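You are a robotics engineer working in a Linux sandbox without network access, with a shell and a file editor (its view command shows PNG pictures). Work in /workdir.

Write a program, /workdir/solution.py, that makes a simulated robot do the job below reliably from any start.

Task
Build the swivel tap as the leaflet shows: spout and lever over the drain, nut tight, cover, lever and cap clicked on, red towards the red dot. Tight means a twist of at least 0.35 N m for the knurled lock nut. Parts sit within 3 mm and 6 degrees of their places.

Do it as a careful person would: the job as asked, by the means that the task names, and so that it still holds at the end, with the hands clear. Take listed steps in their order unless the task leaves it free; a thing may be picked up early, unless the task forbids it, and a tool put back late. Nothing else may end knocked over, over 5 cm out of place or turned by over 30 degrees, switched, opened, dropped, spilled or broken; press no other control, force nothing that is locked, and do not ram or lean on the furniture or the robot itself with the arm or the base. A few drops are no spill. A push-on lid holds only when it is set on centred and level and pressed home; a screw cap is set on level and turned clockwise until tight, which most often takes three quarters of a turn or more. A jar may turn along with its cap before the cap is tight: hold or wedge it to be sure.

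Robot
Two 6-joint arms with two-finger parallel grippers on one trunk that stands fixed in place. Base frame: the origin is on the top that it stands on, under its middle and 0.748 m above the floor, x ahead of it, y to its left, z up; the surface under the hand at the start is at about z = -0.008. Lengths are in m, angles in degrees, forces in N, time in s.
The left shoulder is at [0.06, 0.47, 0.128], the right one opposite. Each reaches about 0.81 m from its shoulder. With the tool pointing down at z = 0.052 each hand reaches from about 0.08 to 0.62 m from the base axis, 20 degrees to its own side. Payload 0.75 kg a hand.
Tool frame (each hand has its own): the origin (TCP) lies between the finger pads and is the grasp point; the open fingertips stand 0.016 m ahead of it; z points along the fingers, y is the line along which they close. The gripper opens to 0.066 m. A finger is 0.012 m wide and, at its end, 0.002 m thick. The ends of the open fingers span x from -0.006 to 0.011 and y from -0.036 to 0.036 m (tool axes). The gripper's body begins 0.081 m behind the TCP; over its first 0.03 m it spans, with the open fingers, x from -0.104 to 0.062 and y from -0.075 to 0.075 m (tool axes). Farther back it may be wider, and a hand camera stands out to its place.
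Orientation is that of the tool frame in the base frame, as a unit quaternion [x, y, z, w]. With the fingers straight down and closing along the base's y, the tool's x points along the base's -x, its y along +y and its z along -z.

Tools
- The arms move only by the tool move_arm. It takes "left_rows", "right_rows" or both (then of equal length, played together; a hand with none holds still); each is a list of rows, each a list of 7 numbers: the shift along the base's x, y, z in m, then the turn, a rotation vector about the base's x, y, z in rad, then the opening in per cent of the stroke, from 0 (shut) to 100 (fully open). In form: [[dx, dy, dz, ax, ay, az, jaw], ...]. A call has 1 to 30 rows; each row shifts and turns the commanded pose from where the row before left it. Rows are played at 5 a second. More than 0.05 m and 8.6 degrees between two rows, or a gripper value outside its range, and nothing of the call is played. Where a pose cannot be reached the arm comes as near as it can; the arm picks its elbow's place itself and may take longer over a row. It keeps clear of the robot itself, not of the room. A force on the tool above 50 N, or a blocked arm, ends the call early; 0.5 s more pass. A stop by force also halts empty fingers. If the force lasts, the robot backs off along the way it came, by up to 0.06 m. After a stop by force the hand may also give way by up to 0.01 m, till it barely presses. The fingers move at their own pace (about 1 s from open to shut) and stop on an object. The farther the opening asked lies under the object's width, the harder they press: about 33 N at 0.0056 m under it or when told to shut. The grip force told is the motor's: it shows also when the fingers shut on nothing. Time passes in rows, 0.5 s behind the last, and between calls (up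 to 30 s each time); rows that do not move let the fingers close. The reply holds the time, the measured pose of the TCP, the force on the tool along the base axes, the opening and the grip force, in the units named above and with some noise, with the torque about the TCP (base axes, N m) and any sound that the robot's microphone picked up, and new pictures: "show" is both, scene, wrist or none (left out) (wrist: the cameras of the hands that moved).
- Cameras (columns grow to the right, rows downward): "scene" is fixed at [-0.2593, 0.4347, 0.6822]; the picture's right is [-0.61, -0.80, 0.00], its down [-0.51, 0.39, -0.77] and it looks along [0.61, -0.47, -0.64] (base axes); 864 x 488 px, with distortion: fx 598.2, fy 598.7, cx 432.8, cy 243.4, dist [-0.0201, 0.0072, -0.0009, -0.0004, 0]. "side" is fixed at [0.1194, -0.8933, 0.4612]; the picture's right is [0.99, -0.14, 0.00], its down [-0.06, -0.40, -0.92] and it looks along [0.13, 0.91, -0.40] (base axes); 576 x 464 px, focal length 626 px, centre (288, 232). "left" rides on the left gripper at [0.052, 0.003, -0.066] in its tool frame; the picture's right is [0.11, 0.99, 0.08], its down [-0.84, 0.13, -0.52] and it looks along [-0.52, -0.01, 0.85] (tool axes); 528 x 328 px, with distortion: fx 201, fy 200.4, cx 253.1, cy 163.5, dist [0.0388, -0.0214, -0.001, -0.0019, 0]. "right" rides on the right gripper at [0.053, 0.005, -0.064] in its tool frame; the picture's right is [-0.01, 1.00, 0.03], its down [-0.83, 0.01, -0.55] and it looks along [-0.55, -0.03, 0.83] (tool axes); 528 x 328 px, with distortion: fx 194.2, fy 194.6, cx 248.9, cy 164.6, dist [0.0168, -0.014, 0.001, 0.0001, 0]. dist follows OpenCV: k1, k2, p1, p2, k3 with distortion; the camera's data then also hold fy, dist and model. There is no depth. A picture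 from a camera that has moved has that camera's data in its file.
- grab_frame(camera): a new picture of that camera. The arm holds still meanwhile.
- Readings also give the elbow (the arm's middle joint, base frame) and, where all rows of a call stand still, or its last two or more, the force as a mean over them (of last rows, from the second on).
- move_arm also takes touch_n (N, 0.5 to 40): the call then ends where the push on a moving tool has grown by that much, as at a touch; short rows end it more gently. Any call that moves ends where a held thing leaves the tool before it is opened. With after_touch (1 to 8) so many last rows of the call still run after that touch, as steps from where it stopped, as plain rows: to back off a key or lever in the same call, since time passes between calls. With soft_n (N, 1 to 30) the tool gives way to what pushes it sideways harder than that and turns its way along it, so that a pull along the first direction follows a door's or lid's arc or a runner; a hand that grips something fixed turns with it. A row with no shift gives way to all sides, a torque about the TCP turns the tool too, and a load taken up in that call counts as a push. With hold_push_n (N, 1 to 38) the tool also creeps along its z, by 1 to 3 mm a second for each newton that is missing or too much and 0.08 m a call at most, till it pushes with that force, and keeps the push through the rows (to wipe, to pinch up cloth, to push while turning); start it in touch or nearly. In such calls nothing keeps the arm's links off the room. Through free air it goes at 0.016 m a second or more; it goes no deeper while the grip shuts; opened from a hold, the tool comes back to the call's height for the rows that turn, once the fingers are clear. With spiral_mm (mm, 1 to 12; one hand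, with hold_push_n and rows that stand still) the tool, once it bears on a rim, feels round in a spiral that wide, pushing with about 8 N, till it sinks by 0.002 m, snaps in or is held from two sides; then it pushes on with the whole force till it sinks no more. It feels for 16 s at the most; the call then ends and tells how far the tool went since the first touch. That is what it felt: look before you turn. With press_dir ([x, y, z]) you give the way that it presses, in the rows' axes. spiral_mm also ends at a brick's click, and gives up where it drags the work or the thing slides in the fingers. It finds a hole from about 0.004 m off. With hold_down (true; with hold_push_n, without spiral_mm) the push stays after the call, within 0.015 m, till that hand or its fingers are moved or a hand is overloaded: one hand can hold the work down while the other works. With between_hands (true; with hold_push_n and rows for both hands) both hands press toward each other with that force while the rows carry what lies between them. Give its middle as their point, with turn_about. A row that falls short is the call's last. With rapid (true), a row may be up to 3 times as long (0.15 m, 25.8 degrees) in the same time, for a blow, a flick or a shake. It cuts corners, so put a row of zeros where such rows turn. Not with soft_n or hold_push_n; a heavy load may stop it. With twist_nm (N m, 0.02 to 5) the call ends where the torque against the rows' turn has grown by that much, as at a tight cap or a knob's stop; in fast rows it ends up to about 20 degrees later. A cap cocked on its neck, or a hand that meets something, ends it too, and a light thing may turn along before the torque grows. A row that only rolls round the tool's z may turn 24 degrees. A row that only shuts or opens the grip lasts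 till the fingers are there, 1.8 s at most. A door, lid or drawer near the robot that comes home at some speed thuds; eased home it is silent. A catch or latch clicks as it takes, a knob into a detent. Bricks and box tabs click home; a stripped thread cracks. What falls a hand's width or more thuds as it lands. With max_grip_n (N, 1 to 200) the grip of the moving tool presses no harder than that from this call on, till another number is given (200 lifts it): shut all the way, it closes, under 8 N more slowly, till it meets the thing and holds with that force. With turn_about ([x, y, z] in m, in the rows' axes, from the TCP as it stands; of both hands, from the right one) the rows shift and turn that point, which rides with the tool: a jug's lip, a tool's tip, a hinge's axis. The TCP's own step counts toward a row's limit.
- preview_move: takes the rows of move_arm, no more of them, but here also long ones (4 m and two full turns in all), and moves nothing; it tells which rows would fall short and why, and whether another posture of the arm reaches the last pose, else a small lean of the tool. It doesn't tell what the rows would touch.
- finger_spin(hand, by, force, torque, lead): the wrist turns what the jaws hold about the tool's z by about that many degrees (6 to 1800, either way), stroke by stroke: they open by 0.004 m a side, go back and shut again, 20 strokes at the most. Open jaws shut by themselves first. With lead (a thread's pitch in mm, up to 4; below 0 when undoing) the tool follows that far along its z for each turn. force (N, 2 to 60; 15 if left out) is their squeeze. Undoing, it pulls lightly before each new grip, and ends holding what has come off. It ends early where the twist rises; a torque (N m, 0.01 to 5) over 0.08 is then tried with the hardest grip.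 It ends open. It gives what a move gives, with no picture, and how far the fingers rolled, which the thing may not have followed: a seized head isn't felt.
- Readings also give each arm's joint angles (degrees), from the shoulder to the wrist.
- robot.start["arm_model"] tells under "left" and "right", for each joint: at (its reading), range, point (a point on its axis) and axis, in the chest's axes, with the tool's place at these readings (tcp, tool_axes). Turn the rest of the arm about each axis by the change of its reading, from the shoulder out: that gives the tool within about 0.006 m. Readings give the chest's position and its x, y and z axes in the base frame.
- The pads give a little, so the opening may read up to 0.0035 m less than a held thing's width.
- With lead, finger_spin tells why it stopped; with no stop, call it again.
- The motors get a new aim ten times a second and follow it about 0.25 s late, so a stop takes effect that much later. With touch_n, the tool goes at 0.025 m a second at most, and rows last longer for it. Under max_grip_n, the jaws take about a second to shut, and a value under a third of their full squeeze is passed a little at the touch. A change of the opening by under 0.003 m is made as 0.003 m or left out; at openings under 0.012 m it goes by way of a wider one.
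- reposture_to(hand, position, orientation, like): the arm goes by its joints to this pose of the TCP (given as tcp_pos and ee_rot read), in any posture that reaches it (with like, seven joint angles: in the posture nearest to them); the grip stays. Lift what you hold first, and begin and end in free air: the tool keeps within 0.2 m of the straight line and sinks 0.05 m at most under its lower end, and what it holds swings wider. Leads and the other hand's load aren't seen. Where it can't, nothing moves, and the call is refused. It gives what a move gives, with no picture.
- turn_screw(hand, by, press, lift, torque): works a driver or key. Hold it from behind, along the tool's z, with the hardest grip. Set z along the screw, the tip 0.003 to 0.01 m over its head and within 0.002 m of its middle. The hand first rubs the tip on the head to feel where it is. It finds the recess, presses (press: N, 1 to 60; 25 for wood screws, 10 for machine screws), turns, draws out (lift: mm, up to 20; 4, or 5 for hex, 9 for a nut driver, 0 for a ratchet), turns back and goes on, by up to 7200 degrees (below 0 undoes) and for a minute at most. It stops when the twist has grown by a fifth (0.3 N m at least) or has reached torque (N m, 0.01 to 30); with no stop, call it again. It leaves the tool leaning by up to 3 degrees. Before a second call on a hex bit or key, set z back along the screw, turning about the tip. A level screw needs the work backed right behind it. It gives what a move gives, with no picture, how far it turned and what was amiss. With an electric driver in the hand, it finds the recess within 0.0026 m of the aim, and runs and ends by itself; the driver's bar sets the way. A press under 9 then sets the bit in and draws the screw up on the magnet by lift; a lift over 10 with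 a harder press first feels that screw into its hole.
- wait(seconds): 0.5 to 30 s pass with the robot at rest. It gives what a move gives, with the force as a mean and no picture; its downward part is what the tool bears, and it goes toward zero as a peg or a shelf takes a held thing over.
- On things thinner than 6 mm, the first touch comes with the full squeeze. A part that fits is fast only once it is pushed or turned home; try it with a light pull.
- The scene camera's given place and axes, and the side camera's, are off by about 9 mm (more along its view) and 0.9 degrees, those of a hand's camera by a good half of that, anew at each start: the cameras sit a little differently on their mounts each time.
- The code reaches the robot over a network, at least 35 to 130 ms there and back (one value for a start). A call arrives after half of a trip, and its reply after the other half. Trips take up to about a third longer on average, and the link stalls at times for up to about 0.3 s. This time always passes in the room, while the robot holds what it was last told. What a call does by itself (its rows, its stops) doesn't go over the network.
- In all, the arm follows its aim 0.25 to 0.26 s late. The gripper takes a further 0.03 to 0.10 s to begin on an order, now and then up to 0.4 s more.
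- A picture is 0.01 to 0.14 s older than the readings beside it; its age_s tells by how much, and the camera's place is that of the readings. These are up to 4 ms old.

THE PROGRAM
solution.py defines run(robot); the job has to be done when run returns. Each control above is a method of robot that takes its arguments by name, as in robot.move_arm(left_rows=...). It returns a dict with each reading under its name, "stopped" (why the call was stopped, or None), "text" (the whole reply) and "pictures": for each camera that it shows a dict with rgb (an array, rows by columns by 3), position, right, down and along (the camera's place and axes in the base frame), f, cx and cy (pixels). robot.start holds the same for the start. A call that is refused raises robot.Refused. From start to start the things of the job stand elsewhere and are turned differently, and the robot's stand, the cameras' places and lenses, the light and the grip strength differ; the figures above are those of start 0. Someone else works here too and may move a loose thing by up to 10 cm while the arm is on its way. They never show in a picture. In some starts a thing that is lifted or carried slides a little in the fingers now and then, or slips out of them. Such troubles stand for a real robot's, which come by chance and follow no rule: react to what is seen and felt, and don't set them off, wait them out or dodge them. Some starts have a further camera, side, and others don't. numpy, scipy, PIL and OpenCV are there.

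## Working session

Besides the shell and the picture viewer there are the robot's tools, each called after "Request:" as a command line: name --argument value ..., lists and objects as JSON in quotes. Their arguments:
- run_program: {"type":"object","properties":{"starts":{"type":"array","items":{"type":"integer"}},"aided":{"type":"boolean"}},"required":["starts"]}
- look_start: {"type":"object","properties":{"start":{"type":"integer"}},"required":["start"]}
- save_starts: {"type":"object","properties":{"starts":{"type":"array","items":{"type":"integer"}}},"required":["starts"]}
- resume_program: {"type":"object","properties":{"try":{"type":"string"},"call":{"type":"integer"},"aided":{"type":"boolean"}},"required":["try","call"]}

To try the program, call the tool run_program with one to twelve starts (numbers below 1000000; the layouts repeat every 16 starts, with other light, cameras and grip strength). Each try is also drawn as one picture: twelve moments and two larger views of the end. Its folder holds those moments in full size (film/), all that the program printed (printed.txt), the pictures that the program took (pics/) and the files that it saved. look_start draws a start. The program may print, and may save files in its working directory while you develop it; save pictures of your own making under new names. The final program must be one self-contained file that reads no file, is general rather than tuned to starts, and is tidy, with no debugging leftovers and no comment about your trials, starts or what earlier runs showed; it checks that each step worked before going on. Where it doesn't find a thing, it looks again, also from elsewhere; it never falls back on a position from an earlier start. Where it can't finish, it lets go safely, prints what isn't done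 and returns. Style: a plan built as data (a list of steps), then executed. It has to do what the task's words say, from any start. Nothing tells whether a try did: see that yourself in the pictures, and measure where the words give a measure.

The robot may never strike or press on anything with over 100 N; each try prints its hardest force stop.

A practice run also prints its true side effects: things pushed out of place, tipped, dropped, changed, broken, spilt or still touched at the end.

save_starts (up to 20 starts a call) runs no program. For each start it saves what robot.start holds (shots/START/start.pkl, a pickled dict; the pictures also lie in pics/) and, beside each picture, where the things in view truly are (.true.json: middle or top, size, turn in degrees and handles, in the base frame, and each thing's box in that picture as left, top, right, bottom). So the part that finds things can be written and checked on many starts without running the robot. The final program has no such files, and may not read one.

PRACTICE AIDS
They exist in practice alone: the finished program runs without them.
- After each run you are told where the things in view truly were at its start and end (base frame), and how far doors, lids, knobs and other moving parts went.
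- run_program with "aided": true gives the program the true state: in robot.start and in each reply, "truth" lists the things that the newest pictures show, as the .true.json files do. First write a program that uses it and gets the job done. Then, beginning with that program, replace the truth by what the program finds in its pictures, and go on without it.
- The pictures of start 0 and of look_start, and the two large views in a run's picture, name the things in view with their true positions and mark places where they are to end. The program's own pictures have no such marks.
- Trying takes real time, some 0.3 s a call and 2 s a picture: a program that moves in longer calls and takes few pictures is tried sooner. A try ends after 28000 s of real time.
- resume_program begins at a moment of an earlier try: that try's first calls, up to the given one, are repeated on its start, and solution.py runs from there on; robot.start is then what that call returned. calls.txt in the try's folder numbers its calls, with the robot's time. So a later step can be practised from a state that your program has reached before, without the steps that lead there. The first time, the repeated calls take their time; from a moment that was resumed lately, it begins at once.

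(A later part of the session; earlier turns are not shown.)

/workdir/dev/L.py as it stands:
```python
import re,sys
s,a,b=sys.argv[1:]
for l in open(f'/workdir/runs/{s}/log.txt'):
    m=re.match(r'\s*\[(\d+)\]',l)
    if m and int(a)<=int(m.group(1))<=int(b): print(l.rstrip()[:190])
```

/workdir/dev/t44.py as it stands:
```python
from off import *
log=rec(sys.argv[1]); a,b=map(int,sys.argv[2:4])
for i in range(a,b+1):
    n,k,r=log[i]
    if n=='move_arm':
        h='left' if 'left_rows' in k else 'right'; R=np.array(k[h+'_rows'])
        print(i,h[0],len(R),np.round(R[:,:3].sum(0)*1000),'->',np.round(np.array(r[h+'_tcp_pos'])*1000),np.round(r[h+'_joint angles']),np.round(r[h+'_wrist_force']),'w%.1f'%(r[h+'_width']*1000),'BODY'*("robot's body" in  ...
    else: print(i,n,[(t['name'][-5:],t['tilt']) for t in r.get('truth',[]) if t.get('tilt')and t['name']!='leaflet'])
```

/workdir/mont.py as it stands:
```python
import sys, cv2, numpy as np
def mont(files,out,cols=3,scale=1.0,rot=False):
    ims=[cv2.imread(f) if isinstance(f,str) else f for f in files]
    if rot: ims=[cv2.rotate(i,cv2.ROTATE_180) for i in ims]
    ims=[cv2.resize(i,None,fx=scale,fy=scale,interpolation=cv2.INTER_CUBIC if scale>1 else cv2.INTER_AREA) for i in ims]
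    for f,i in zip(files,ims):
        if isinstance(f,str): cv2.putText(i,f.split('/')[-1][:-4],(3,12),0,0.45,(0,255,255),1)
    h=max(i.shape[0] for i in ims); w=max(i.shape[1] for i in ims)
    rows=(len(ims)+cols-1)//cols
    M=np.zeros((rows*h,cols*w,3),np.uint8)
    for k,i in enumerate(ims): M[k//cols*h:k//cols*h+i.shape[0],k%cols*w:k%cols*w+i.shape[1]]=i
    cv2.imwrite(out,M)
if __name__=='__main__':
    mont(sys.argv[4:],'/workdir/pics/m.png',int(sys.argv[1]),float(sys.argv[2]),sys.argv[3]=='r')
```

```bash
cd /workdir && cat src/20_shapes.py | sed -n 1,220p; sed -n 234,262p src/20_shapes.py; cat dev/dbg.py; ls runs/046_start114 | head -40
```

```text
# ---------------------------------------------------------------- shapes

def arc(radius, z, x=0.0, y=0.0, span=(0, 360), pitch=2.5):
    """Points and tangents along a level circle."""
    count = max(int((span[1] - span[0]) * DEG * radius / pitch), 4)
    angle = (span[0] + (span[1] - span[0]) * (np.arange(count) + 0.5) / count) * DEG
    c, s = np.cos(angle), np.sin(angle)
    return np.stack([x + radius * c, y + radius * s, z + 0 * c, -s, c, 0 * c], 1)


def line(start, end, pitch=2.5):
    """Points and tangents along a straight edge."""
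    way = np.subtract(end, start, dtype=float)
    count = max(int(length(way) / pitch), 2)
    points = start + way * ((np.arange(count) + 0.5) / count)[:, None]
    return np.hstack([points, np.tile(way / length(way), (count, 1))])


def mirrored(*edges):
    edges = np.vstack(edges)
    return np.vstack([edges, edges * [1, -1, 1, 1, -1, 1]])


def slab_span(start, way, low, high):
    """Where rays enter and leave the space between two bounds."""
    way = np.where(np.abs(way) < 1e-9, 1e-9, way)
    first, second = (low - start) / way, (high - start) / way
    return np.minimum(first, second), np.maximum(first, second)


@dataclass
class Tube:
    """An upright cylinder, hollow if it has a bore."""
    radius: float
    low: float
    high: float
    bore: float = 0.0
    outlined: bool = True

    def outline(self, eye):
        distance = length(eye[:2])
        if not self.outlined or distance < 1.3 * self.radius:
            return []
        sides = np.arctan2(eye[1], eye[0]) + np.array([-1, 1]) * np.arccos(self.radius / distance)
        feet = self.radius * np.stack([np.cos(sides), np.sin(sides)], 1)
        return [line((*foot, self.low + 1), (*foot, self.high - 1)) for foot in feet]

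    def hides(self, points, eye, margin):
        way = eye - points
        a = (way[:, :2] ** 2).sum(1) + 1e-9
        b = (way[:, :2] * points[:, :2]).sum(1)

        def crossing(radius):
            root = np.sqrt(np.maximum(b * b - a * ((points[:, :2] ** 2).sum(1) - radius ** 2), 0))
            return (-b - root) / a, (-b + root) / a

        enter, leave = crossing(self.radius + margin)
        first, last = slab_span(points[:, 2], way[:, 2], self.low - margin, self.high + margin)
        enter, leave = np.maximum(enter, first).clip(0, 1), np.minimum(leave, last).clip(0, 1)
        hidden = leave > enter
        if self.bore > max(margin, 0):
            first, last = crossing(self.bore - margin)
            hidden &= (enter < first) | (leave > last)
        return hidden

    def skin(self):
        return np.vstack([arc(self.radius, z, pitch=12)[:, :3] for z in (self.low, self.high)])

    def distance(self, points):
        out = length(points[..., :2]) - self.radius
        over = np.maximum(points[..., 2] - self.high, self.low - points[..., 2])
        return np.hypot(out.clip(0), over.clip(0)) + np.maximum(out, over).clip(None, 0)


class Dome(Tube):
    """A tube whose outside is rounded off all the way from low to high."""

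    def outline(self, eye):
        bend = self.high - self.low
        rim = arc(self.radius - bend, self.low, pitch=1.5)
        outward = rim[:, :2] / (self.radius - bend)
        out, over = outward @ eye[:2] - self.radius + bend, eye[2] - self.low
        slope = np.arctan2(over, out) - np.arccos((bend / np.hypot(over, out)).clip(0, 1))
        rim[:, :3] += bend * np.c_[outward * np.cos(slope)[:, None], np.sin(slope)]
        return [rim[slope > 0]]

    def hides(self, points, eye, margin):
        return super().hides(points, eye, margin - 0.3 * (self.high - self.low) * (margin < 0))


@dataclass
class Block:
    """A box between two corners."""
    low: tuple
    high: tuple

    def outline(self, eye):
        return []

    def hides(self, points, eye, margin):
        low, high = np.subtract(self.low, margin), np.add(self.high, margin)
        first, last = slab_span(points, eye - points, low, high)
        return last.min(1).clip(0, 1) > first.max(1).clip(0, 1)

    def skin(self):
        return lattice(*[np.linspace(a, b, int((b - a) / 16) + 2)
                         for a, b in zip(self.low, self.high)])

    def distance(self, points):
        out = np.maximum(points - self.high, self.low - points)
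        return length(out.clip(0)) + out.max(-1).clip(None, 0)


@dataclass
class Grip:
    """How a part is held: across this width, the fingertips this far above its underside.

    A heavy arm is held by its flat sides, so far out from the axis that the part balances.
    """
    width: float
    tips: float
    out: float = 0.0


@dataclass(eq=False)
class Shape:
    """A part stands on its origin; its arm, handle or lug points along -x. Keyed: not round.

    The edges of the underside count only where it has tipped over.
    """
    name: str
    edges: list
    solids: list
    grip: Grip = None
    keyed: bool = False
    underside: list = ()

    @property
    def height(self):
        return max(solid.skin()[:, 2].max() for solid in self.solids)

    def skin(self):
        return np.vstack([solid.skin() for solid in self.solids])


@dataclass(eq=False)
class Thing:
    """A shape at a pose; unit is the true length of its nominal millimetre."""
    shape: Shape
    pose: np.ndarray
    unit: float

    @property
    def position(self):
        return self.pose[:3, 3]

    def at(self, pose):
        return replace(self, pose=pose)

    def world(self, points):
        return to_world(self.pose, np.asarray(points) * self.unit)

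    def skin(self):
        return self.world(self.shape.skin())

    @property
    def middle(self):
        return self.skin().mean(0)

    @property
    def upright(self):
        return lean(self.pose) < 1 * DEG

    def resting(self, level):
        """This thing, raised or lowered until its lowest point is at that level."""
        return self.at(raised(self.pose, level - self.skin()[:, 2].min()))

    def local(self, points):
        return to_local(self.pose, points) / self.unit

    def hides(self, points, eye, margin):
        points, eye = self.local(points), self.local(eye)
        hidden = np.zeros(len(points), bool)
        for solid in self.shape.solids:
            hidden |= solid.hides(points, eye, margin)
        return hidden

    def distance(self, points):
        points = self.local(points)
        return np.min([solid.distance(points) for solid in self.shape.solids], 0) * self.unit

    def edges(self, eye, others=()):
        """Points and tangents of the edges that can be seen from eye."""
        outlines = [edge for solid in self.shape.solids for edge in solid.outline(self.local(eye))]
        underside = self.shape.underside if lean(self.pose) > 45 * DEG else ()
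        edges = np.vstack([*self.shape.edges, *outlines, *underside])
        points = self.world(edges[:, :3])
        hidden = self.hides(points, eye, -0.3)
        for other in others:
            hidden |= other.hides(points, eye, 1.0) & (other.distance(points) > 1.5 * MM)
            hidden |= other.hides(points, eye, -0.3)
        return points[~hidden], edges[~hidden, 3:] @ self.pose[:3, :3].T


PLATE_THICKNESS = 10.0
DOT = np.array([-20.0, 48.0, 0.2])
DRAIN = np.array([-118.0, 0.0, 2.0])

PLATE = Shape(
    "plate",
    [mirrored(line((-155, 69.5, 0), (44, 69.5, 0), 5), arc(8.8, DOT[2], *DOT[:2])),
     line((-159.6, -64, 0), (-159.6, 64, 0), 5), line((49, -64, 0), (49, 64, 0), 5),
     arc(14.7, DRAIN[2], DRAIN[0], pitch=3), arc(21.9, 0.5, DRAIN[0], pitch=4),
     arc(26.9, 35.8, pitch=4), arc(15.5, 102.5, span=(-160, 160))],
    [Block((-159.6, -69.5, -PLATE_THICKNESS), (49, 69.5, 0)), Tube(33, 0, 4, outlined=False),
     Tube(26.9, 0, 35.8, outlined=False), Tube(20.45, 36, 88), Tube(18, 88, 102.5, 15.5, False)])
RING = Shape(
    "slide ring", [arc(27, 7.7), arc(21, 7.7), arc(27, 0.5), arc(21, 0.5)], [Tube(27, 0, 7.7, 21)],
    Grip(54, 1.5))
SPOUT = Shape(
     mirrored(line((-4, 4, 60), (4, 4, 60), 1), line((-15.5, 3, 28.5), (-18.5, 3, 28.5), 1),
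              line((-4, 4, 47), (-4, 4, 59), 1.5), line((4, 4, 47), (4, 4, 59), 1.5),
              line((-18.5, 3, 22), (-18.5, 3, 28), 1.5))],
    [Tube(15.1, 3, 34.2), Tube(10.7, 34.2, 45.8), Block((-4, -4, 45.8), (4, 4, 60)),
     Block((-18.5, -3, 21), (-15, 3, 28.5)), Tube(14.1, 0, 3, outlined=False)],
    Grip(21, 35.5), keyed=True)
NUT = Shape(
    "lock nut", [arc(22.6, 15), arc(10.75, 15, pitch=1.5), arc(22.6, 0)],
    [Tube(22.6, 0, 15, 18), Tube(20, 12.2, 15, 10.75, False)], Grip(46, 2), underside=[arc(18, 0)])
COVER = Shape(
    "cover", [arc(26.5, 0), arc(11, 25, pitch=1.2)],
    [Tube(26.5, 0, 18.2, 24), Dome(26.5, 18.2, 24.4, 11)], Grip(54, 4), underside=[arc(24, 0)])
LEVER = Shape(
    "lever",
    [arc(22.9, 22, span=(-140, 140)), arc(25, 19.6, span=(-140, 140), pitch=4), arc(25, 0),
     arc(3.9, 26.3, pitch=1.5), mirrored(line((-25, 11.3, 21.8), (-81, 11.3, 21), 3)),
     line((-87.2, -7, 21), (-87.2, 7, 21))],
    [Tube(25, 0, 19.6), Tube(22.9, 19.6, 22, outlined=False), Tube(3, 22, 28, outlined=False),
     Block((-87.2, -11.9, 15), (-22, 11.9, 21))],
    Grip(50, 4), keyed=True,
    underside=[arc(4.8, 0, pitch=1.5), mirrored(line((-26, 11.6, 15), (-81, 11.6, 15), 3))])
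CAP = Shape(
    "cap",
    [arc(9.45, 8.2, pitch=1.5), arc(9.5, 0, pitch=1.5), line((-7.5, 0, 9.4), (7.5, 0, 9.4), 0.8)],
    [Tube(9.5, 0, 8.2), Tube(6, 8.2, 9.5, outlined=False)], Grip(19, 2), keyed=True,
    underside=[arc(4, 0, pitch=1)])
KIT = [RING, RING, NUT, COVER, SPOUT, CARTRIDGE, CAP, LEVER]


import pickle, time, os
np.set_printoptions(precision=4,suppress=True,linewidth=200)
REC=None
class Rec:
    """records every call"""
    def __init__(s,robot):
        global REC; REC=s
        s._r=robot; s.start=robot.start; s.Refused=robot.Refused; s.log=[('start',{},robot.start)]; s.truth=robot.start.get('truth') or []; s.n0=0
    def __getattr__(s,n):
        def f(**k):
            assert len(s.log)<1400,'too many calls'
            r=getattr(s._r,n)(**k); s.log.append((n,k,r))
            if r.get('truth'): s.truth=r['truth']
            e=' | '.join(l for l in r['text'].split('\n') if not l.startswith(('left_','right_','chest','time_s','taken')) and 'joints allow' not in l and 'mean' not in l and 'stops so far' not in l)
            if e: print(f'   [{s.count()}]>>',e[:400])
            return r
        return f
    def count(s): return s.n0+len(s.log)-1
    def save(s): pickle.dump(s.log,open('rec.pkl','wb'))
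OFFS={'chrome spout':54.2,'tap lever':31.6,'tap cartridge':1.8}
def true_pose(t,unit):
    R=about_z((t['yaw']+90)*DEG); p=np.array(t['centre'])+R[:,0]*OFFS.get(t['name'],0)*unit; p[2]=t['foot_top_z'][0]
    return frame(p,R)
SHAPES={'slide ring':RING,'chrome spout':SPOUT,'tap cartridge':CARTRIDGE,'knurled lock nut':NUT,'dome cover':COVER,'tap lever':LEVER,'index cap':CAP}
def true_things(truth,unit): return [Thing(SHAPES[t['name']],true_pose(t,unit),unit) for t in truth if t['name'] in SHAPES]
def six(g): return '[%.1f %.1f %.1f | %.1f %.1f %.1f]'%tuple(g/spread(1,1))
def truth_of(thing):
    L=[t for t in (REC.truth if REC else []) if SHAPES.get(t['name']) is thing.shape]
    if not L: return ''
    t=min(L,key=lambda t:length(true_pose(t,thing.unit)[:3,3]-thing.position)); P=true_pose(t,thing.unit)
    return 'true-est %s yaw %.0f tilt %s'%(np.round((P[:3,3]-thing.position)/MM),wrap(heading(P)-heading(thing.pose))/DEG*thing.shape.keyed,t['tilt'])
def trace(*a):
    o=[]
    for i,x in enumerate(a):
        if isinstance(x,Fit): o.append(f'{six(gap(a[i-1].pose,x.thing.pose))} {x.share:.2f}/{x.shown} lean {lean(x.thing.pose)/DEG:.1f} {truth_of(x.thing)}')
        elif isinstance(x,Thing): o.append(x.shape.name)
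        elif isinstance(x,Arm): o.append(f'{x.name[0]} w{x.width*1000:.1f} g{x.squeeze:.0f} F{np.round(x.force)}')
        elif isinstance(x,np.ndarray) and x.shape==(6,): o.append(six(x))
        elif isinstance(x,float): o.append('%.3g'%x)
        else: o.append(str(x))
    print(f'[{REC.count() if REC else 0}]',*o)
class _P(pickle.Pickler):
    def persistent_id(s,o):
        if isinstance(o,Rec): return 'REC'
        if isinstance(o,(Shape,type)):
            for k,v in globals().items():
                if v is o and (isinstance(o,Shape) or o.__module__==Shape.__module__): return k
class _U(pickle.Unpickler):
    def persistent_load(s,k): return globals()[k]
def checkpoint(cell,*more,quiet=False):
    _P(open(f'cp_{REC.count()}.pkl','wb')).dump((cell,more,REC.count(),list(REC.start['pictures'])))
    print('checkpoint',REC.count(),more[0])
def restore():
    import base64,io,zlib
    cell,more,REC.n0,names=_U(io.BytesIO(zlib.decompress(base64.b64decode(STATE)))).load(); REC.start=dict(REC.start,pictures=dict.fromkeys(names)); return cell,more
STATE=None
calls.txt
cp_117.pkl
cp_163.pkl
cp_204.pkl
cp_244.pkl
cp_281.pkl
cp_355.pkl
cp_368.pkl
cp_413.pkl
cp_428.pkl
cp_548.pkl
cp_565.pkl
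cp_609.pkl
cp_629.pkl
cp_67.pkl
drop_453.pkl
drop_501.pkl
film
film.png
log.txt
pics
printed.txt
rec.pkl
solution.py
```

```bash
cd /workdir/dev && python3 L.py 046_start114 150 206 | cut -c1-220 | head -80
```

```text
[150] down 3.28 0 [2.2 -0.2 12.1 | -0.6 -0.7 -0.1] l w30.0 g34 F[ 4. -4.  1.] [-0.0027  0.      0.    ]
[151] down 4.75 0 [2.1 -0.1 10.0 | -0.7 -0.7 0.1] l w30.0 g33 F[ 7. -8.  4.] [-0.0033  0.      0.    ]
[152] down 6.16 0 [2.2 -0.7 8.1 | -0.8 -0.8 -0.0] l w30.0 g33 F[ 5. -8.  3.] [-0.0038  0.      0.    ]
[153] down 7.72 0 [2.3 -0.2 6.2 | -0.7 -0.8 -0.0] l w30.0 g34 F[  8. -10.   4.] [-0.0042  0.      0.    ]
[154] down 9.26 0 [2.2 0.0 1.8 | -0.3 -0.7 -0.1] l w30.0 g33 F[  7. -12.   5.] [-0.0047  0.      0.    ]
[155] down 5 0 [2.2 0.2 0.8 | -0.7 -0.8 -0.1] l w30.0 g33 F[  8. -12.   2.] [-0.0051  0.      0.    ]
[157] tap left plate [-0.3 0.1 0.2 | 0.0 0.0 -0.0] 0.83/125 lean 0.0
[158] tap right plate [-0.1 0.1 -0.1 | -0.0 -0.0 -0.0] 0.79/208 lean 0.0
[158]   own spout [-1.2 0.3 0.9 | 0.0 0.0 -0.0] 0.57/54 lean 1.1 true-est [-3.  2.  0.] yaw -1 tilt 2
[158]   firm spout [-2.3 0.6 1.6 | -0.1 -0.1 0.0] 0.68/149 lean 1.3 true-est [-2.  1. -1.] yaw -1 tilt 2
[158] load spout [-2.3 0.6 1.6 | -0.1 -0.1 0.0] 0.68/149 lean 1.3 true-est [-2.  1. -1.] yaw -1 tilt 2 l w30.0 g33 F[ 2. -2. -2.]
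[158] home? [0.0 0.3 0.6 | -0.8 -1.0 -0.2] False
[161] tap left plate [-0.1 -0.0 -0.2 | 0.0 0.0 -0.0] 0.93/157 lean 0.0
[162] tap right plate [0.0 -0.1 0.1 | -0.0 -0.0 -0.0] 0.77/211 lean 0.0
[162] SEAT spout [1.1 -0.7 -2.7 | -0.0 -0.0 -1.1] 0.57/231 lean 0.0 true-est [-3.  2.  2.] yaw 0 tilt 2
[163] == slide ring left 1.63 True -10
[168] measure slide ring [-1.1 -1.2 1.9 | 0.0 -0.0 -0.0] 0.87/183 lean 0.0 true-est [-2.  2.  2.] yaw 0 tilt 0
[170] measure slide ring [1.3 0.2 1.9 | 0.0 0.0 -0.0] 0.84/182 lean 0.0 true-est [-2.  2.  2.] yaw 0 tilt 0
[173] closed [-0.3 0.8 2.1 | -0.0 0.0 0.2] l w49.6 g33 F[ 0.  2. 12.]
[175]   own slide ring [1.2 -0.1 1.8 | 0.0 0.0 -0.0] 0.86/162 lean 0.4 true-est [-2.  2.  1.] yaw 0 tilt 0
[175] load slide ring [1.2 -0.1 1.9 | 0.0 0.0 -0.0] 0.87/162 lean 0.4 true-est [-2.  2.  1.] yaw 0 tilt 0 l w49.6 g33 F[-0.  2.  1.]
[177] posts 22 0.266
[180] tap left plate [0.0 -0.3 -0.6 | -0.0 0.0 0.0] 0.95/120 lean 0.0
[181] tap right plate [0.2 -0.7 -0.1 | 0.0 0.0 -0.0] 0.93/230 lean 0.0
[181]   own slide ring [-0.0 0.0 0.1 | 0.0 0.0 -0.0] 0.83/162 lean 0.2 true-est [-3.  2.  2.] yaw 0 tilt 1
[181] load slide ring [-0.2 0.1 0.4 | 0.0 0.0 -0.0] 0.69/271 lean 0.2 true-est [-3.  2.  2.] yaw 0 tilt 1 l w49.6 g33 F[-2.  4. -1.]
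[188] over [-1.5 2.2 5.0 | -6.8 -4.1 0.1] l w49.6 g32 F[ 1. -0. -1.]
[189] touch [-2.2 1.6 1.8 | -7.0 -4.0 0.1] l w49.6 g32 F[ 1. -3.  3.]
[190] slid [0.7 -2.2 -1.0 | -7.1 -4.2 0.1] l w49.6 g32 F[-8. 12. -1.]
[191] level [0.9 -2.1 -5.8 | -0.3 -0.3 -0.2] l w49.6 g32 F[-8. 13. -4.]
[192] in [-0.6 0.7 -10.8 | 0.4 0.1 -0.1] l w49.6 g33 F[ 5. -9.  2.]
[193] down 1.5 0 [0.1 -0.0 0.5 | 0.0 -0.1 -0.1] l w49.6 g33 F[ 4. -6.  2.] [0. 0. 0.]
[194] down 1 0 [0.1 -0.0 0.4 | 0.0 -0.1 -0.1] l w49.6 g33 F[ 3. -5.  2.] [0. 0. 0.]
[195] down 4 1 [0.2 0.3 -0.7 | -0.0 -0.3 -0.1] l w49.6 g32 F[ 4. -6.  6.] [0. 0. 0.]
[196] down 5 2 [0.1 0.0 -0.6 | -0.1 -0.2 0.1] l w49.6 g33 F[ 4. -8.  6.] [0. 0. 0.]
[198] tap left plate [-0.2 0.2 0.1 | -0.0 0.0 0.0] 0.95/105 lean 0.0
[199] tap right plate [0.0 -0.0 0.1 | 0.0 0.0 -0.0] 0.81/231 lean 0.0
[199]   own slide ring [0.4 -0.4 -0.5 | 0.0 0.0 -0.0] 0.52/92 lean 0.4 true-est [-3.  3.  3.] yaw 0 tilt 0
[199]   firm slide ring [0.2 -0.2 -0.2 | 0.0 0.0 0.0] 0.57/168 lean 0.4 true-est [-3.  3.  3.] yaw 0 tilt 0
[199] load slide ring [0.2 -0.2 -0.2 | 0.0 0.0 0.0] 0.57/168 lean 0.4 true-est [-3.  3.  3.] yaw 0 tilt 0 l w49.6 g32 F[ 3. -6.  2.]
[199] home? [0.6 0.1 0.4 | -0.1 -0.4 -0.0] False
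[202] tap left plate [-0.0 -0.1 -0.0 | -0.0 0.0 0.0] 0.92/130 lean 0.0
[203] tap right plate [0.0 0.0 0.0 | 0.0 0.0 -0.0] 0.80/240 lean 0.0
[203] SEAT slide ring [0.2 -0.1 0.1 | -0.0 0.0 -0.0] 0.65/237 lean 0.0 true-est [-2.  3.  2.] yaw 0 tilt 2
[204] == cartridge right 2.21 True 0
```

```bash
cd /workdir/dev && python3 t50.py 046_start114 spout | head -20; cat t50.py; cat off.py; python3 t44.py 046_start114 174 200 | cut -c1-200
```

```text
prev None now 0 [425. 273.  10. 180.   0.]
prev 124 now 125 [ 427.  273.   10. -180.    0.]
prev 125 now 126 [ 425.  274.   32. -180.    0.]
prev 127 now 128 [ 345.   50.  152. -120.    3.]
prev 128 now 129 [ 295.  -11.  138. -102.    1.]
prev 133 now 134 [ 296.   -5.  114. -102.    7.]
prev 134 now 135 [ 295.   -5.  118. -102.    8.]
prev 137 now 138 [ 295.   -6.  116. -102.    8.]
prev 138 now 139 [ 297.  -10.  116. -103.    9.]
prev 139 now 140 [ 300.  -12.  117. -102.    1.]
prev 141 now 142 [ 298.  -10.  113. -102.    0.]
prev 143 now 144 [ 299.  -10.  108. -102.    0.]
prev 145 now 146 [ 299.  -10.   98. -103.    0.]
prev 146 now 147 [ 299.  -10.   90. -102.    1.]
prev 147 now 148 [ 299.  -10.   82. -102.    1.]
prev 148 now 149 [ 299.  -10.   77. -102.    1.]
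prev 153 now 154 [ 300.  -10.   64. -103.    1.]
prev 194 now 195 [299. -14.  61. -97.   0.]
prev 195 now 196 [ 300.  -10.   62. -104.    0.]
prev 196 now 197 [322. -65.  61. -33.   1.]
from off import *
log=rec(sys.argv[1]); last=None
for i,(n,k,r) in enumerate(log):
    for t in r.get('truth') or []:
        if sys.argv[2] in t['name']:
            c=np.r_[t['centre'],t['yaw']/1000,t['tilt']/1000]
            if last is None or np.abs(c-last).max()>0.0025: print('prev',globals().get('j'),'now',i,np.round(c*1000))
            last=c; j=i
import sys,pickle,glob,json,numpy as np,cv2
sys.path.insert(0,'/workdir'); sys.path.insert(0,'/workdir/dev')
from mont import mont
from scipy.spatial.transform import Rotation as Rot
np.set_printoptions(precision=4,suppress=True,linewidth=200)
def pics(run):
    f=glob.glob(f'/workdir/runs/{run}*/log.pkl')[0]
    return [e[1] for e in pickle.load(open(f,'rb')) if e[0]=='pic']
def bgr(p): return np.ascontiguousarray(p['rgb'][:,:,::-1])
def KD(p): return np.array([[p['f'],0,p['cx']],[0,p.get('fy',p['f']),p['cy']],[0,0,1]]),np.array(p.get('dist',np.zeros(5)),float)
def pose(p): return np.array([p['right'],p['down'],p['along']]).T,np.array(p['position'])
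class End(Exception): pass
class Replay:
    class Refused(Exception): pass
    def __init__(s,run): s.log=pickle.load(open(glob.glob(f'/workdir/runs/{run}/rec.pkl')[0],'rb')); s.start=s.log[0][2]; s.i=0
    def __getattr__(s,n):
        def f(**k):
            s.i+=1
            if s.i>=len(s.log) or s.log[s.i][0]!=n: raise End(f'diverged at {s.i}')
            return s.log[s.i][2]
        return f
def closeups(run):
    from core import View
    pp,unit,o=pickle.load(open(f'/workdir/runs/{run}/close.pkl','rb')); out=[]
    for n,P,d in o:
        v=View.__new__(View); vars(v).update(d); out.append((n,P,v))
    return pp,unit,out
def crop(v,p,rad,things=(),size=300,others=(),gam=0.8):
    c=v.project(np.array(p)); r=rad*v.focal[0]/((np.array(p)-v.eye)@v.pose[:3,2]); k=size/(2*r)
    M=np.array([[k,0,size/2-k*c[0]],[0,k,size/2-k*c[1]]])
    if v.arm is not None: M=np.array([[-k,0,size/2+k*c[0]],[0,-k,size/2+k*c[1]]])
    im=cv2.warpAffine((255*(v.rgb[:,:,::-1]/255)**gam).astype(np.uint8),M,(size,size),flags=cv2.INTER_CUBIC)
    for t,col in zip(things,[(0,255,0),(0,255,255),(255,0,255),(255,255,0)]*5):
        for u in v.outline(t,[o for o in others if o is not t])[1]@M[:,:2].T+M[:,2]: cv2.circle(im,tuple(int(x) for x in u*16),12,col,-1,cv2.LINE_AA,4)
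    return im
def load_cp(path):
    import core
    core.REC=None
    return core._U(open(path,'rb')).load()
def rec(run): return pickle.load(open(f'/workdir/runs/{run}/rec.pkl','rb'))
def view_at(cell,log,i):
    n,k,r=log[i]; name=k.get('camera') or list(r['pictures'])[0]
    import core
    if name in('scene','side'): return core.View(r['pictures'][name])
    a=cell.arms[name=='right']; j=i
    while f'{name}_width' not in log[j][2]: j-=1
    a.take_in(log[j][2]); return a.view_of(r['pictures'][name])
174 l 6 [ 0. -0. 26.] -> [114. 250.  34.] [  70.   -8.    0.  140.    9.   52. -116.] [-0.  2.  1.] w49.6 
175 grab_frame [('spout', 2)]
176 l 30 [ 243. -269.  107.] -> [354. -22. 131.] [60. 41.  0. 48. -4. 83.  5.] [-6. 10. -1.] w49.6 
177 l 3 [-4. -1.  4.] -> [354. -22. 131.] [60. 41.  0. 48. -4. 83.  5.] [-2.  4. -1.] w49.6 
178 r 30 [  54.  295. -100.] -> [ 322. -165.  184.] [ 38.  -8.   0. 115.  32.  48. -57.] [1. 1. 3.] w66.0 
179 r 1 [ 2. -1.  6.] -> [ 322. -165.  184.] [ 38.  -8.   0. 115.  32.  48. -57.] [ 1.  3. -1.] w66.0 
180 grab_frame [('spout', 2), (' ring', 1)]
181 grab_frame [('spout', 2), (' ring', 1)]
182 l 5 [-2.  3. -9.] -> [351. -21. 119.] [60. 33.  0. 64. -4. 66.  5.] [ 2. -1. -1.] w49.6 
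183 l 3 [0. 1. 2.] -> [352. -19. 121.] [60. 33.  0. 65. -3. 65.  5.] [ 2. -4. -2.] w49.6 
184 l 3 [-0. -0.  1.] -> [353. -18. 122.] [60. 33.  0. 64. -4. 66.  5.] [ 2. -3. -0.] w49.6 
185 l 3 [-1. -1.  0.] -> [351. -20. 124.] [60. 33.  0. 64. -4. 66.  5.] [ 0.  0. -1.] w49.6 
186 l 3 [ 0.  0. -1.] -> [351. -20. 124.] [60. 33.  0. 64. -4. 66.  5.] [-0.  1. -2.] w49.6 
187 l 3 [ 0.  0. -1.] -> [352. -21. 123.] [60. 33.  0. 64. -4. 65.  5.] [ 4. -6.  2.] w49.6 
188 l 3 [-0.  1. -0.] -> [351. -19. 122.] [60. 33.  0. 64. -4. 66.  5.] [ 1. -0. -1.] w49.6 
189 l 7 [ -1.   1. -12.] -> [351. -20. 119.] [60. 33.  0. 65. -4. 65.  5.] [ 1. -3.  3.] w49.6 
190 l 7 [ 5. -9.  3.] -> [353. -24. 116.] [60. 34.  0. 64. -4. 65.  5.] [-8. 12. -1.] w49.6 
191 l 7 [ 2. -1. -4.] -> [356. -25. 112.] [60. 41.  0. 50. -4. 79.  5.] [-8. 13. -4.] w49.6 
192 l 4 [-4.  6. -3.] -> [354. -23. 107.] [60. 41.  0. 51. -4. 79.  5.] [ 5. -9.  2.] w49.6 
193 l 3 [  0.  -0. -11.] -> [355. -24. 100.] [60. 41.  0. 52. -4. 77.  5.] [ 4. -6.  2.] w49.6 
194 l 3 [ 0. -0. -0.] -> [355. -24. 100.] [60. 41.  0. 52. -4. 77.  5.] [ 3. -5.  2.] w49.6 
195 l 16 [-2. -1. -5.] -> [355. -23.  99.] [60. 41.  0. 53. -4. 77.  5.] [ 4. -6.  6.] w49.6 
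196 l 3 [ 1.  2. -2.] -> [355. -23.  99.] [60. 41.  0. 53. -4. 77.  5.] [ 4. -8.  6.] w49.6 
197 l 4 [ 1. -2.  9.] -> [355. -23. 100.] [60. 41.  0. 53. -4. 77.  5.] [ 3. -6.  2.] w49.6 
198 grab_frame [('spout', 1)]
199 grab_frame [('spout', 1)]
200 l 2 [0. 0. 0.] -> [355. -23. 100.] [60. 41.  0. 53. -4. 76.  5.] [ 4. -6.  2.] w65.6 
```

```bash
cd /workdir && cat src/77_righting.py src/65_search.py; cd dev; python3 L.py 046_start114 428 460 | cut -c1-200
```

```text
# ---------------------------------------------------------------- standing fallen parts up

ROUND = [about_z(yaw) for yaw in YAWS]
SIDES, FACES = ROUND[::12], [about_x(np.pi / 2), about_x(-np.pi / 2)]


@dataclass
class Pinch:
    """A place to hold a part by, however it lies. Closings are axes with y along the width."""
    middle: tuple
    width: float
    closings: list


PINCHES = {
    RING: [Pinch((0, 0, 4), 54, ROUND)],
    SPOUT: [Pinch((-48, 0, 28), 28.8, SIDES), Pinch((-48, 0, 28), 16, FACES)],
    CARTRIDGE: [Pinch((0, 0, 36), 30, ROUND)],
    NUT: [Pinch((0, 0, 7), 46, ROUND)],
    COVER: [Pinch((0, 0, 9), 54, ROUND)],
    LEVER: [Pinch((0, 0, 10), 50, ROUND), Pinch((-36, 0, 18), 6, FACES)],
    CAP: [Pinch((0, 0, 4), 19, ROUND)],
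}


def least_tilt(part, pinch, hold):
    """The held part as upright as it gets close over the ground, with the hand clear of that."""
    skin = hand_skin(opening_for(pinch.width * part.unit))
    margins = np.where(skin[:, 2] < -0.05, 10 * MM, 1 * MM)
    axis = np.cross(UP, hold[:3, 2]) + 1e-3 * hold[:3, 0]
    for tilt in np.arange(0, 181, 4) * DEG:
        pose = part.at(frame(axes=turn(axis / length(axis) * tilt))).resting(0).pose
        fall = (margins - to_world(pose @ hold, skin)[:, 2]).max()
        allowed = 18 * MM if pinch.closings is not ROUND and tilt > 100 * DEG else 3 * MM
        if fall < allowed and lean(pose @ hold) > 105 * DEG:
            break
    return frame(UP * max(fall, 0) - part.at(pose).middle * [1, 1, 0]) @ pose


def pose_cost(cell, arm, tool, skin, part):
    """How ill it suits to have the hand at that pose and to lift it from there."""
    room = min(arm.room(tool), arm.room(raised(tool, 60 * MM)))
    if room < 2 * DEG:
        return np.inf
    points = to_world(tool, skin)
    heights = points[:, 2] - cell.level
    tips = skin[:, 2] > 0
    nearest = min(cell.clearance(points[~tips], [part]), heights[~tips].min(),
                  3 * cell.clearance(points[tips], [part]), 6 * heights[tips].min())
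    crowding = max(20 * MM - cell.table.distance(points).min(), 0) / (5 * MM)
    if nearest < 2 * MM or crowding > 7:
        return np.inf
    return (12 * MM / nearest) ** 2 + 10 * DEG / room + crowding


def righting_holds(cell, part):
    """The holds by which a fallen part can be picked up, as (pinch, leg), its goal at the origin."""
    for pinch in PINCHES[part.shape]:
        width = pinch.width * part.unit
        skin = hand_skin(opening_for(width))
        for closing, pitch, depth in itertools.product(pinch.closings, range(0, 360, 5), (6, 3, 0)):
            axes = closing @ about_y(pitch * DEG) @ DOWN
            hold = frame(np.multiply(pinch.middle, part.unit), axes) @ frame(UP * depth * MM - PAD)
            tool = part.pose @ hold
            if tool[2, 2] > -0.6 or part.distance(to_world(tool, skin)).min() < 2 * MM:
                continue
            for arm in cell.arms:
                if np.isfinite(cost := pose_cost(cell, arm, tool, skin, part)):
                    goal = least_tilt(part, pinch, hold)
                    fall = part.at(goal).middle[2] * (pinch.closings is not ROUND)
                    cost += (lean(goal) / (4 * DEG) + fall / (2 * MM) + 40 * tool[2, 1] ** 2
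                             + 8 * tool[2, 0] ** 2 - 0.7 * depth)
                    yield pinch, Leg(cost, arm, hold, width, goal)


def righting_leg(cell, part):
    """The carry that leaves a fallen part nearest to upright on a bare place, and its pinch."""
    holds = sorted(righting_holds(cell, part), key=lambda each: each[1].cost)[:12]
    choices = []
    spots = [spot for side in (-1, 1) for spot in bare_spots(cell, part, [(0.3, 0.22 * side, 0)])]
    for (pinch, leg), spot, yaw in itertools.product(holds, spots, YAWS):
        goal = frame(spot, about_z(yaw)) @ leg.goal
        if leg.arm.room(goal @ leg.hold) < 0:
            continue
        skin = part.at(goal).skin()
        space = min(cell.clearance(skin, [part]), cell.table.distance(skin).min(), 60 * MM)
        cost = pose_cost(cell, leg.arm, goal @ leg.hold, hand_skin(leg.width), part)
        if np.isfinite(cost):
            choices.append((leg.cost + cost - space / (5 * MM), pinch, replace(leg, goal=goal)))
    if not choices:
        raise Trouble(f"no hand can stand the {part.shape.name} up from where it lies")
    return min(choices, key=lambda choice: choice[0])[1:]


def roll_upright(arm, pinch):
    """Draws the held part over its edge on the table, so that it turns between the fingers."""
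    part, tool = arm.held, arm.tool
    point = frame(arm.load.world(pinch.middle))
    axis = np.cross(part.pose[:3, 2], UP)
    axis, shares = axis / length(axis), np.linspace(0, 1, 25)
    turns = [turn(axis * lean(part.pose) * share) @ part.pose[:3, :3] for share in 0.9 * shares]
    heights = np.array([part.at(frame(axes=axes)).resting(0).world(pinch.middle)[2]
                        for axes in turns])
    way = np.cross(axis, UP)
    places = (part.world(pinch.middle) + np.outer(heights - heights[0], UP)
              + np.outer(np.cumsum(heights) * lean(part.pose) / len(shares), way))
    excess = max(np.pi - lean(tool) - 30 * DEG, 0)
    poses = [frame(place, turn(-axis * excess * share) @ tool[:3, :3])
             for place, share in zip(places, shares)]
    arm.gentle = True
    for first in range(0, len(poses), 5):
        arm.guide(poses[first:first + 5], point, 3 * way - 8 * UP, max_grip_n=10)
        trace("roll", gap(poses[first + 4], arm.tool @ point), arm, truth_of(part))
        if gap(poses[first + 4], arm.tool @ point)[2] > 9 * MM:
            break


def stand_up(cell, part):
    """Turns a fallen part upright, or else nearer to that, and leaves it on the table."""
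    pinch, leg = righting_leg(cell, part)
    arm = leg.arm
    trace("RIGHT", part, arm.name, float(leg.cost), float(lean(part.pose) / DEG), float(180 - lean(part.pose @ leg.hold) / DEG), float(180 - lean(leg.goal @ leg.hold) / DEG), float(lean(leg.goal) / DEG))
    pick(cell, part, leg)
    lower(cell, arm, leg.goal)
    if pinch.closings is ROUND and lean(leg.goal) > 2 * DEG:
        roll_upright(arm, pinch)
    cell.lost_at, arm.load = arm.held.middle, None
    arm.set_jaw(opening_for(leg.width + 25 * MM))
    away = -arm.tool[:3, 2] * [1, 1, pinch.closings is ROUND]
    arm.move(frame(50 * MM * away) @ arm.tool, 6 * MM)
    arm.jaw = 100.0
    arm.rise(60 * MM)


# ---------------------------------------------------------------- parts gone astray

SEARCH_VIEWS = [(-100, 0, 0, 0.27), (0, 0, 0, 0.27), (100, 0, 0, 0.27)]
CLOSE_VIEWS = [(90, 0, -25), (30, 25, 0), (0, 0, 0), (-90, 0, 25)]
SECOND_SURVEY = [(0.36, 0.42, -45), (0.42, 0.20, -60), (0.34, 0.08, -130), (0.20, 0.05, -40),
                 (0.22, 0.33, -150)]
TUMBLED = spread(3, 6)  # the freedom of a fit to a part that may lie in any way


def around(place, reach):
    return place[:2] - reach, place[:2] + reach


def unexplained(cell, views):
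    """The views pooled, with the edges of known things masked out."""
    for view, thing in itertools.product(views, cell.things):
        for pixel in view.outline(thing)[1]:
            cv2.circle(view.mask, np.round(pixel).astype(int).tolist(), 2, 0, -1)
    return Pool(views)


def sweeps(cell):
    """Views and their area: first of where a part was lost, then of the whole table."""
    if cell.lost_at is not None:
        place, cell.lost_at = cell.lost_at * [1, 1, 0], None
        arm = cell.nearer_hand(place)
        cell.park(cell.other(arm))
        yield cell.look_at(arm, place, SEARCH_VIEWS), around(place, 0.22)
    for stations in (SURVEY, SECOND_SURVEY):
        views = []
        for arm in cell.arms:
            cell.park(cell.other(arm))
            views += cell.look_over(arm, stations)
        yield views, WHOLE_TABLE


def plausibility(cell, part):
    """Parts mostly land on their feet on the bare table, and never inside one another."""
    core = part.world(np.vstack([core[:, :3] for core, _ in CORES[part.shape]]))
    if any(other.distance(core).min() < 0 for other in cell.loose):
        return 0
    tilt = lean(part.pose)
    steady = 1 + 0.04 * (tilt < 15 * DEG) - 0.25 * np.sin(2 * tilt) ** 2
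    if length((part.position - cell.plate.position)[:2]) < 6 * MM:
        return 0.8 * steady
    over_plate = cell.plate.distance(core * [1, 1, 0] + cell.plate.position * UP) < 3 * MM
    clutter = (over_plate | (cell.table.distance(core) < 10 * MM)).mean()
    levels = [cell.level, cell.plate.position[2]][:1 + over_plate.any()]
    afloat = np.abs(part.skin()[:, 2].min() - levels).min()
    return steady * (1 - 0.3 * clutter) / (1 + (afloat / (20 * MM)) ** 2)


def sightings(cell, shape, views, area, seeds=()):
    """Fits of a part in any posture on the table, the plate or the tap, as (merit, part)."""
    if not views:
        return []
    pool, chart = unexplained(cell, views), Chart(*area, 2 * MM)
    part, levels = Thing(shape, frame(), cell.plate.unit), [cell.level, cell.plate.position[2]]
    points = chart.points(levels[1] + 4 * MM)
    allowed = (cell.table.distance(points) > -20 * MM) & (cell.clearance(points[..., None, :]) > 0)
    seeds = [*seeds, *rough_poses(pool, part, chart, levels, allowed)]
    if length(chart.places - cell.plate.position[:2]).min() < 30 * MM:
        seeds += [part.at(cell.on_axis(height)) for height in range(36, 156, 6)
                  if cell.on_axis(height)[2, 3] < cell.top + 5 * MM]
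    fits = [fit_fallen(pool, seed, TUMBLED, cell.things) for seed in seeds]
    for level in levels:
        _, seed = best_of(pool.candidates(shape, chart, level, part.unit, cell.things + cell.stand))
        fits += [fit_fallen(pool, seed, SLIDING, cell.things)] if seed else []
    return sorted(((merit * plausibility(cell, laid), laid) for merit, laid in fits),
                  key=lambda each: -each[0])


def settled(cell, part):
    """The part, upright and resting on the table or the plate if it is nearly so."""
    if lean(part.pose) * np.ptp(part.shape.skin()[:, 0]) < 7:
        part = part.at(frame(part.position, about_z(heading(part.pose))))
    for level in (cell.level, cell.plate.position[2]):
        if part.skin()[:, 2].min() < level + 5 * MM:
            return part.resting(level)
    return part


def locate(cell, shape):
    """A loose part of that shape. What has gone astray is sought nearby, then everywhere."""
    for part in cell.loose:
        if part.shape is shape:
            return part
    tried, close_fits = [], []
    for enough, (views, area) in zip((0.33, 0.3, 0.26), sweeps(cell)):
        for merit, guess in sightings(cell, shape, views, area)[:8]:
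            if merit < 0.22 or any(length(guess.middle - place) < 40 * MM for place in tried):
                continue
            tried.append(guess.middle)
            trace("guess", float(merit), guess.middle, float(lean(guess.pose) / DEG))
            arm, size = cell.nearer_arm(guess.middle), length(guess.skin() - guess.middle).max()
            cell.park(cell.other(arm))
            close = cell.look_at(arm, guess.middle, [(*way, 0.15 + size / 2) for way in CLOSE_VIEWS])
            trace("dump", cell, shape, "close", guess.middle, close)
            close_fits += sightings(cell, shape, close, around(guess.middle, 0.05 + size), [guess])
            merit, part = best_of(close_fits)
            trace("close", float(merit), part and part.position, part and float(lean(part.pose) / DEG), part and truth_of(part))
            if merit > 0.4:
                break
        merit, part = best_of(close_fits)
        if merit > enough:
            cell.loose.insert(0, settled(cell, part))
            return cell.loose[0]
    raise Trouble(f"the {shape.name} is not to be seen on the table")


[428] == lever right 1.23 True 0
[433] measure lever [1.8 1.7 -1.4 | -0.0 0.0 2.2] 0.45/169 lean 0.0 true-est [-5.  0.  5.] yaw -0 tilt 0
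[445] guess 0.492 [ 0.2709 -0.1268  0.0081] 10
[453] close 0.513 [ 0.2608 -0.1453 -0.0125] 0 true-est [-2.  1.  3.] yaw 2 tilt 0
[453] == lever right 1.54 True 0
[456] measure lever [-0.8 -1.6 -0.7 | -0.0 -0.0 0.5] 0.59/153 lean 0.0 true-est [-1.  3.  4.] yaw 1 tilt 0
[458] measure lever [0.9 0.6 1.7 | 0.0 -0.0 0.4] 0.50/145 lean 0.0 true-est [-2.  2.  2.] yaw 1 tilt 0
```

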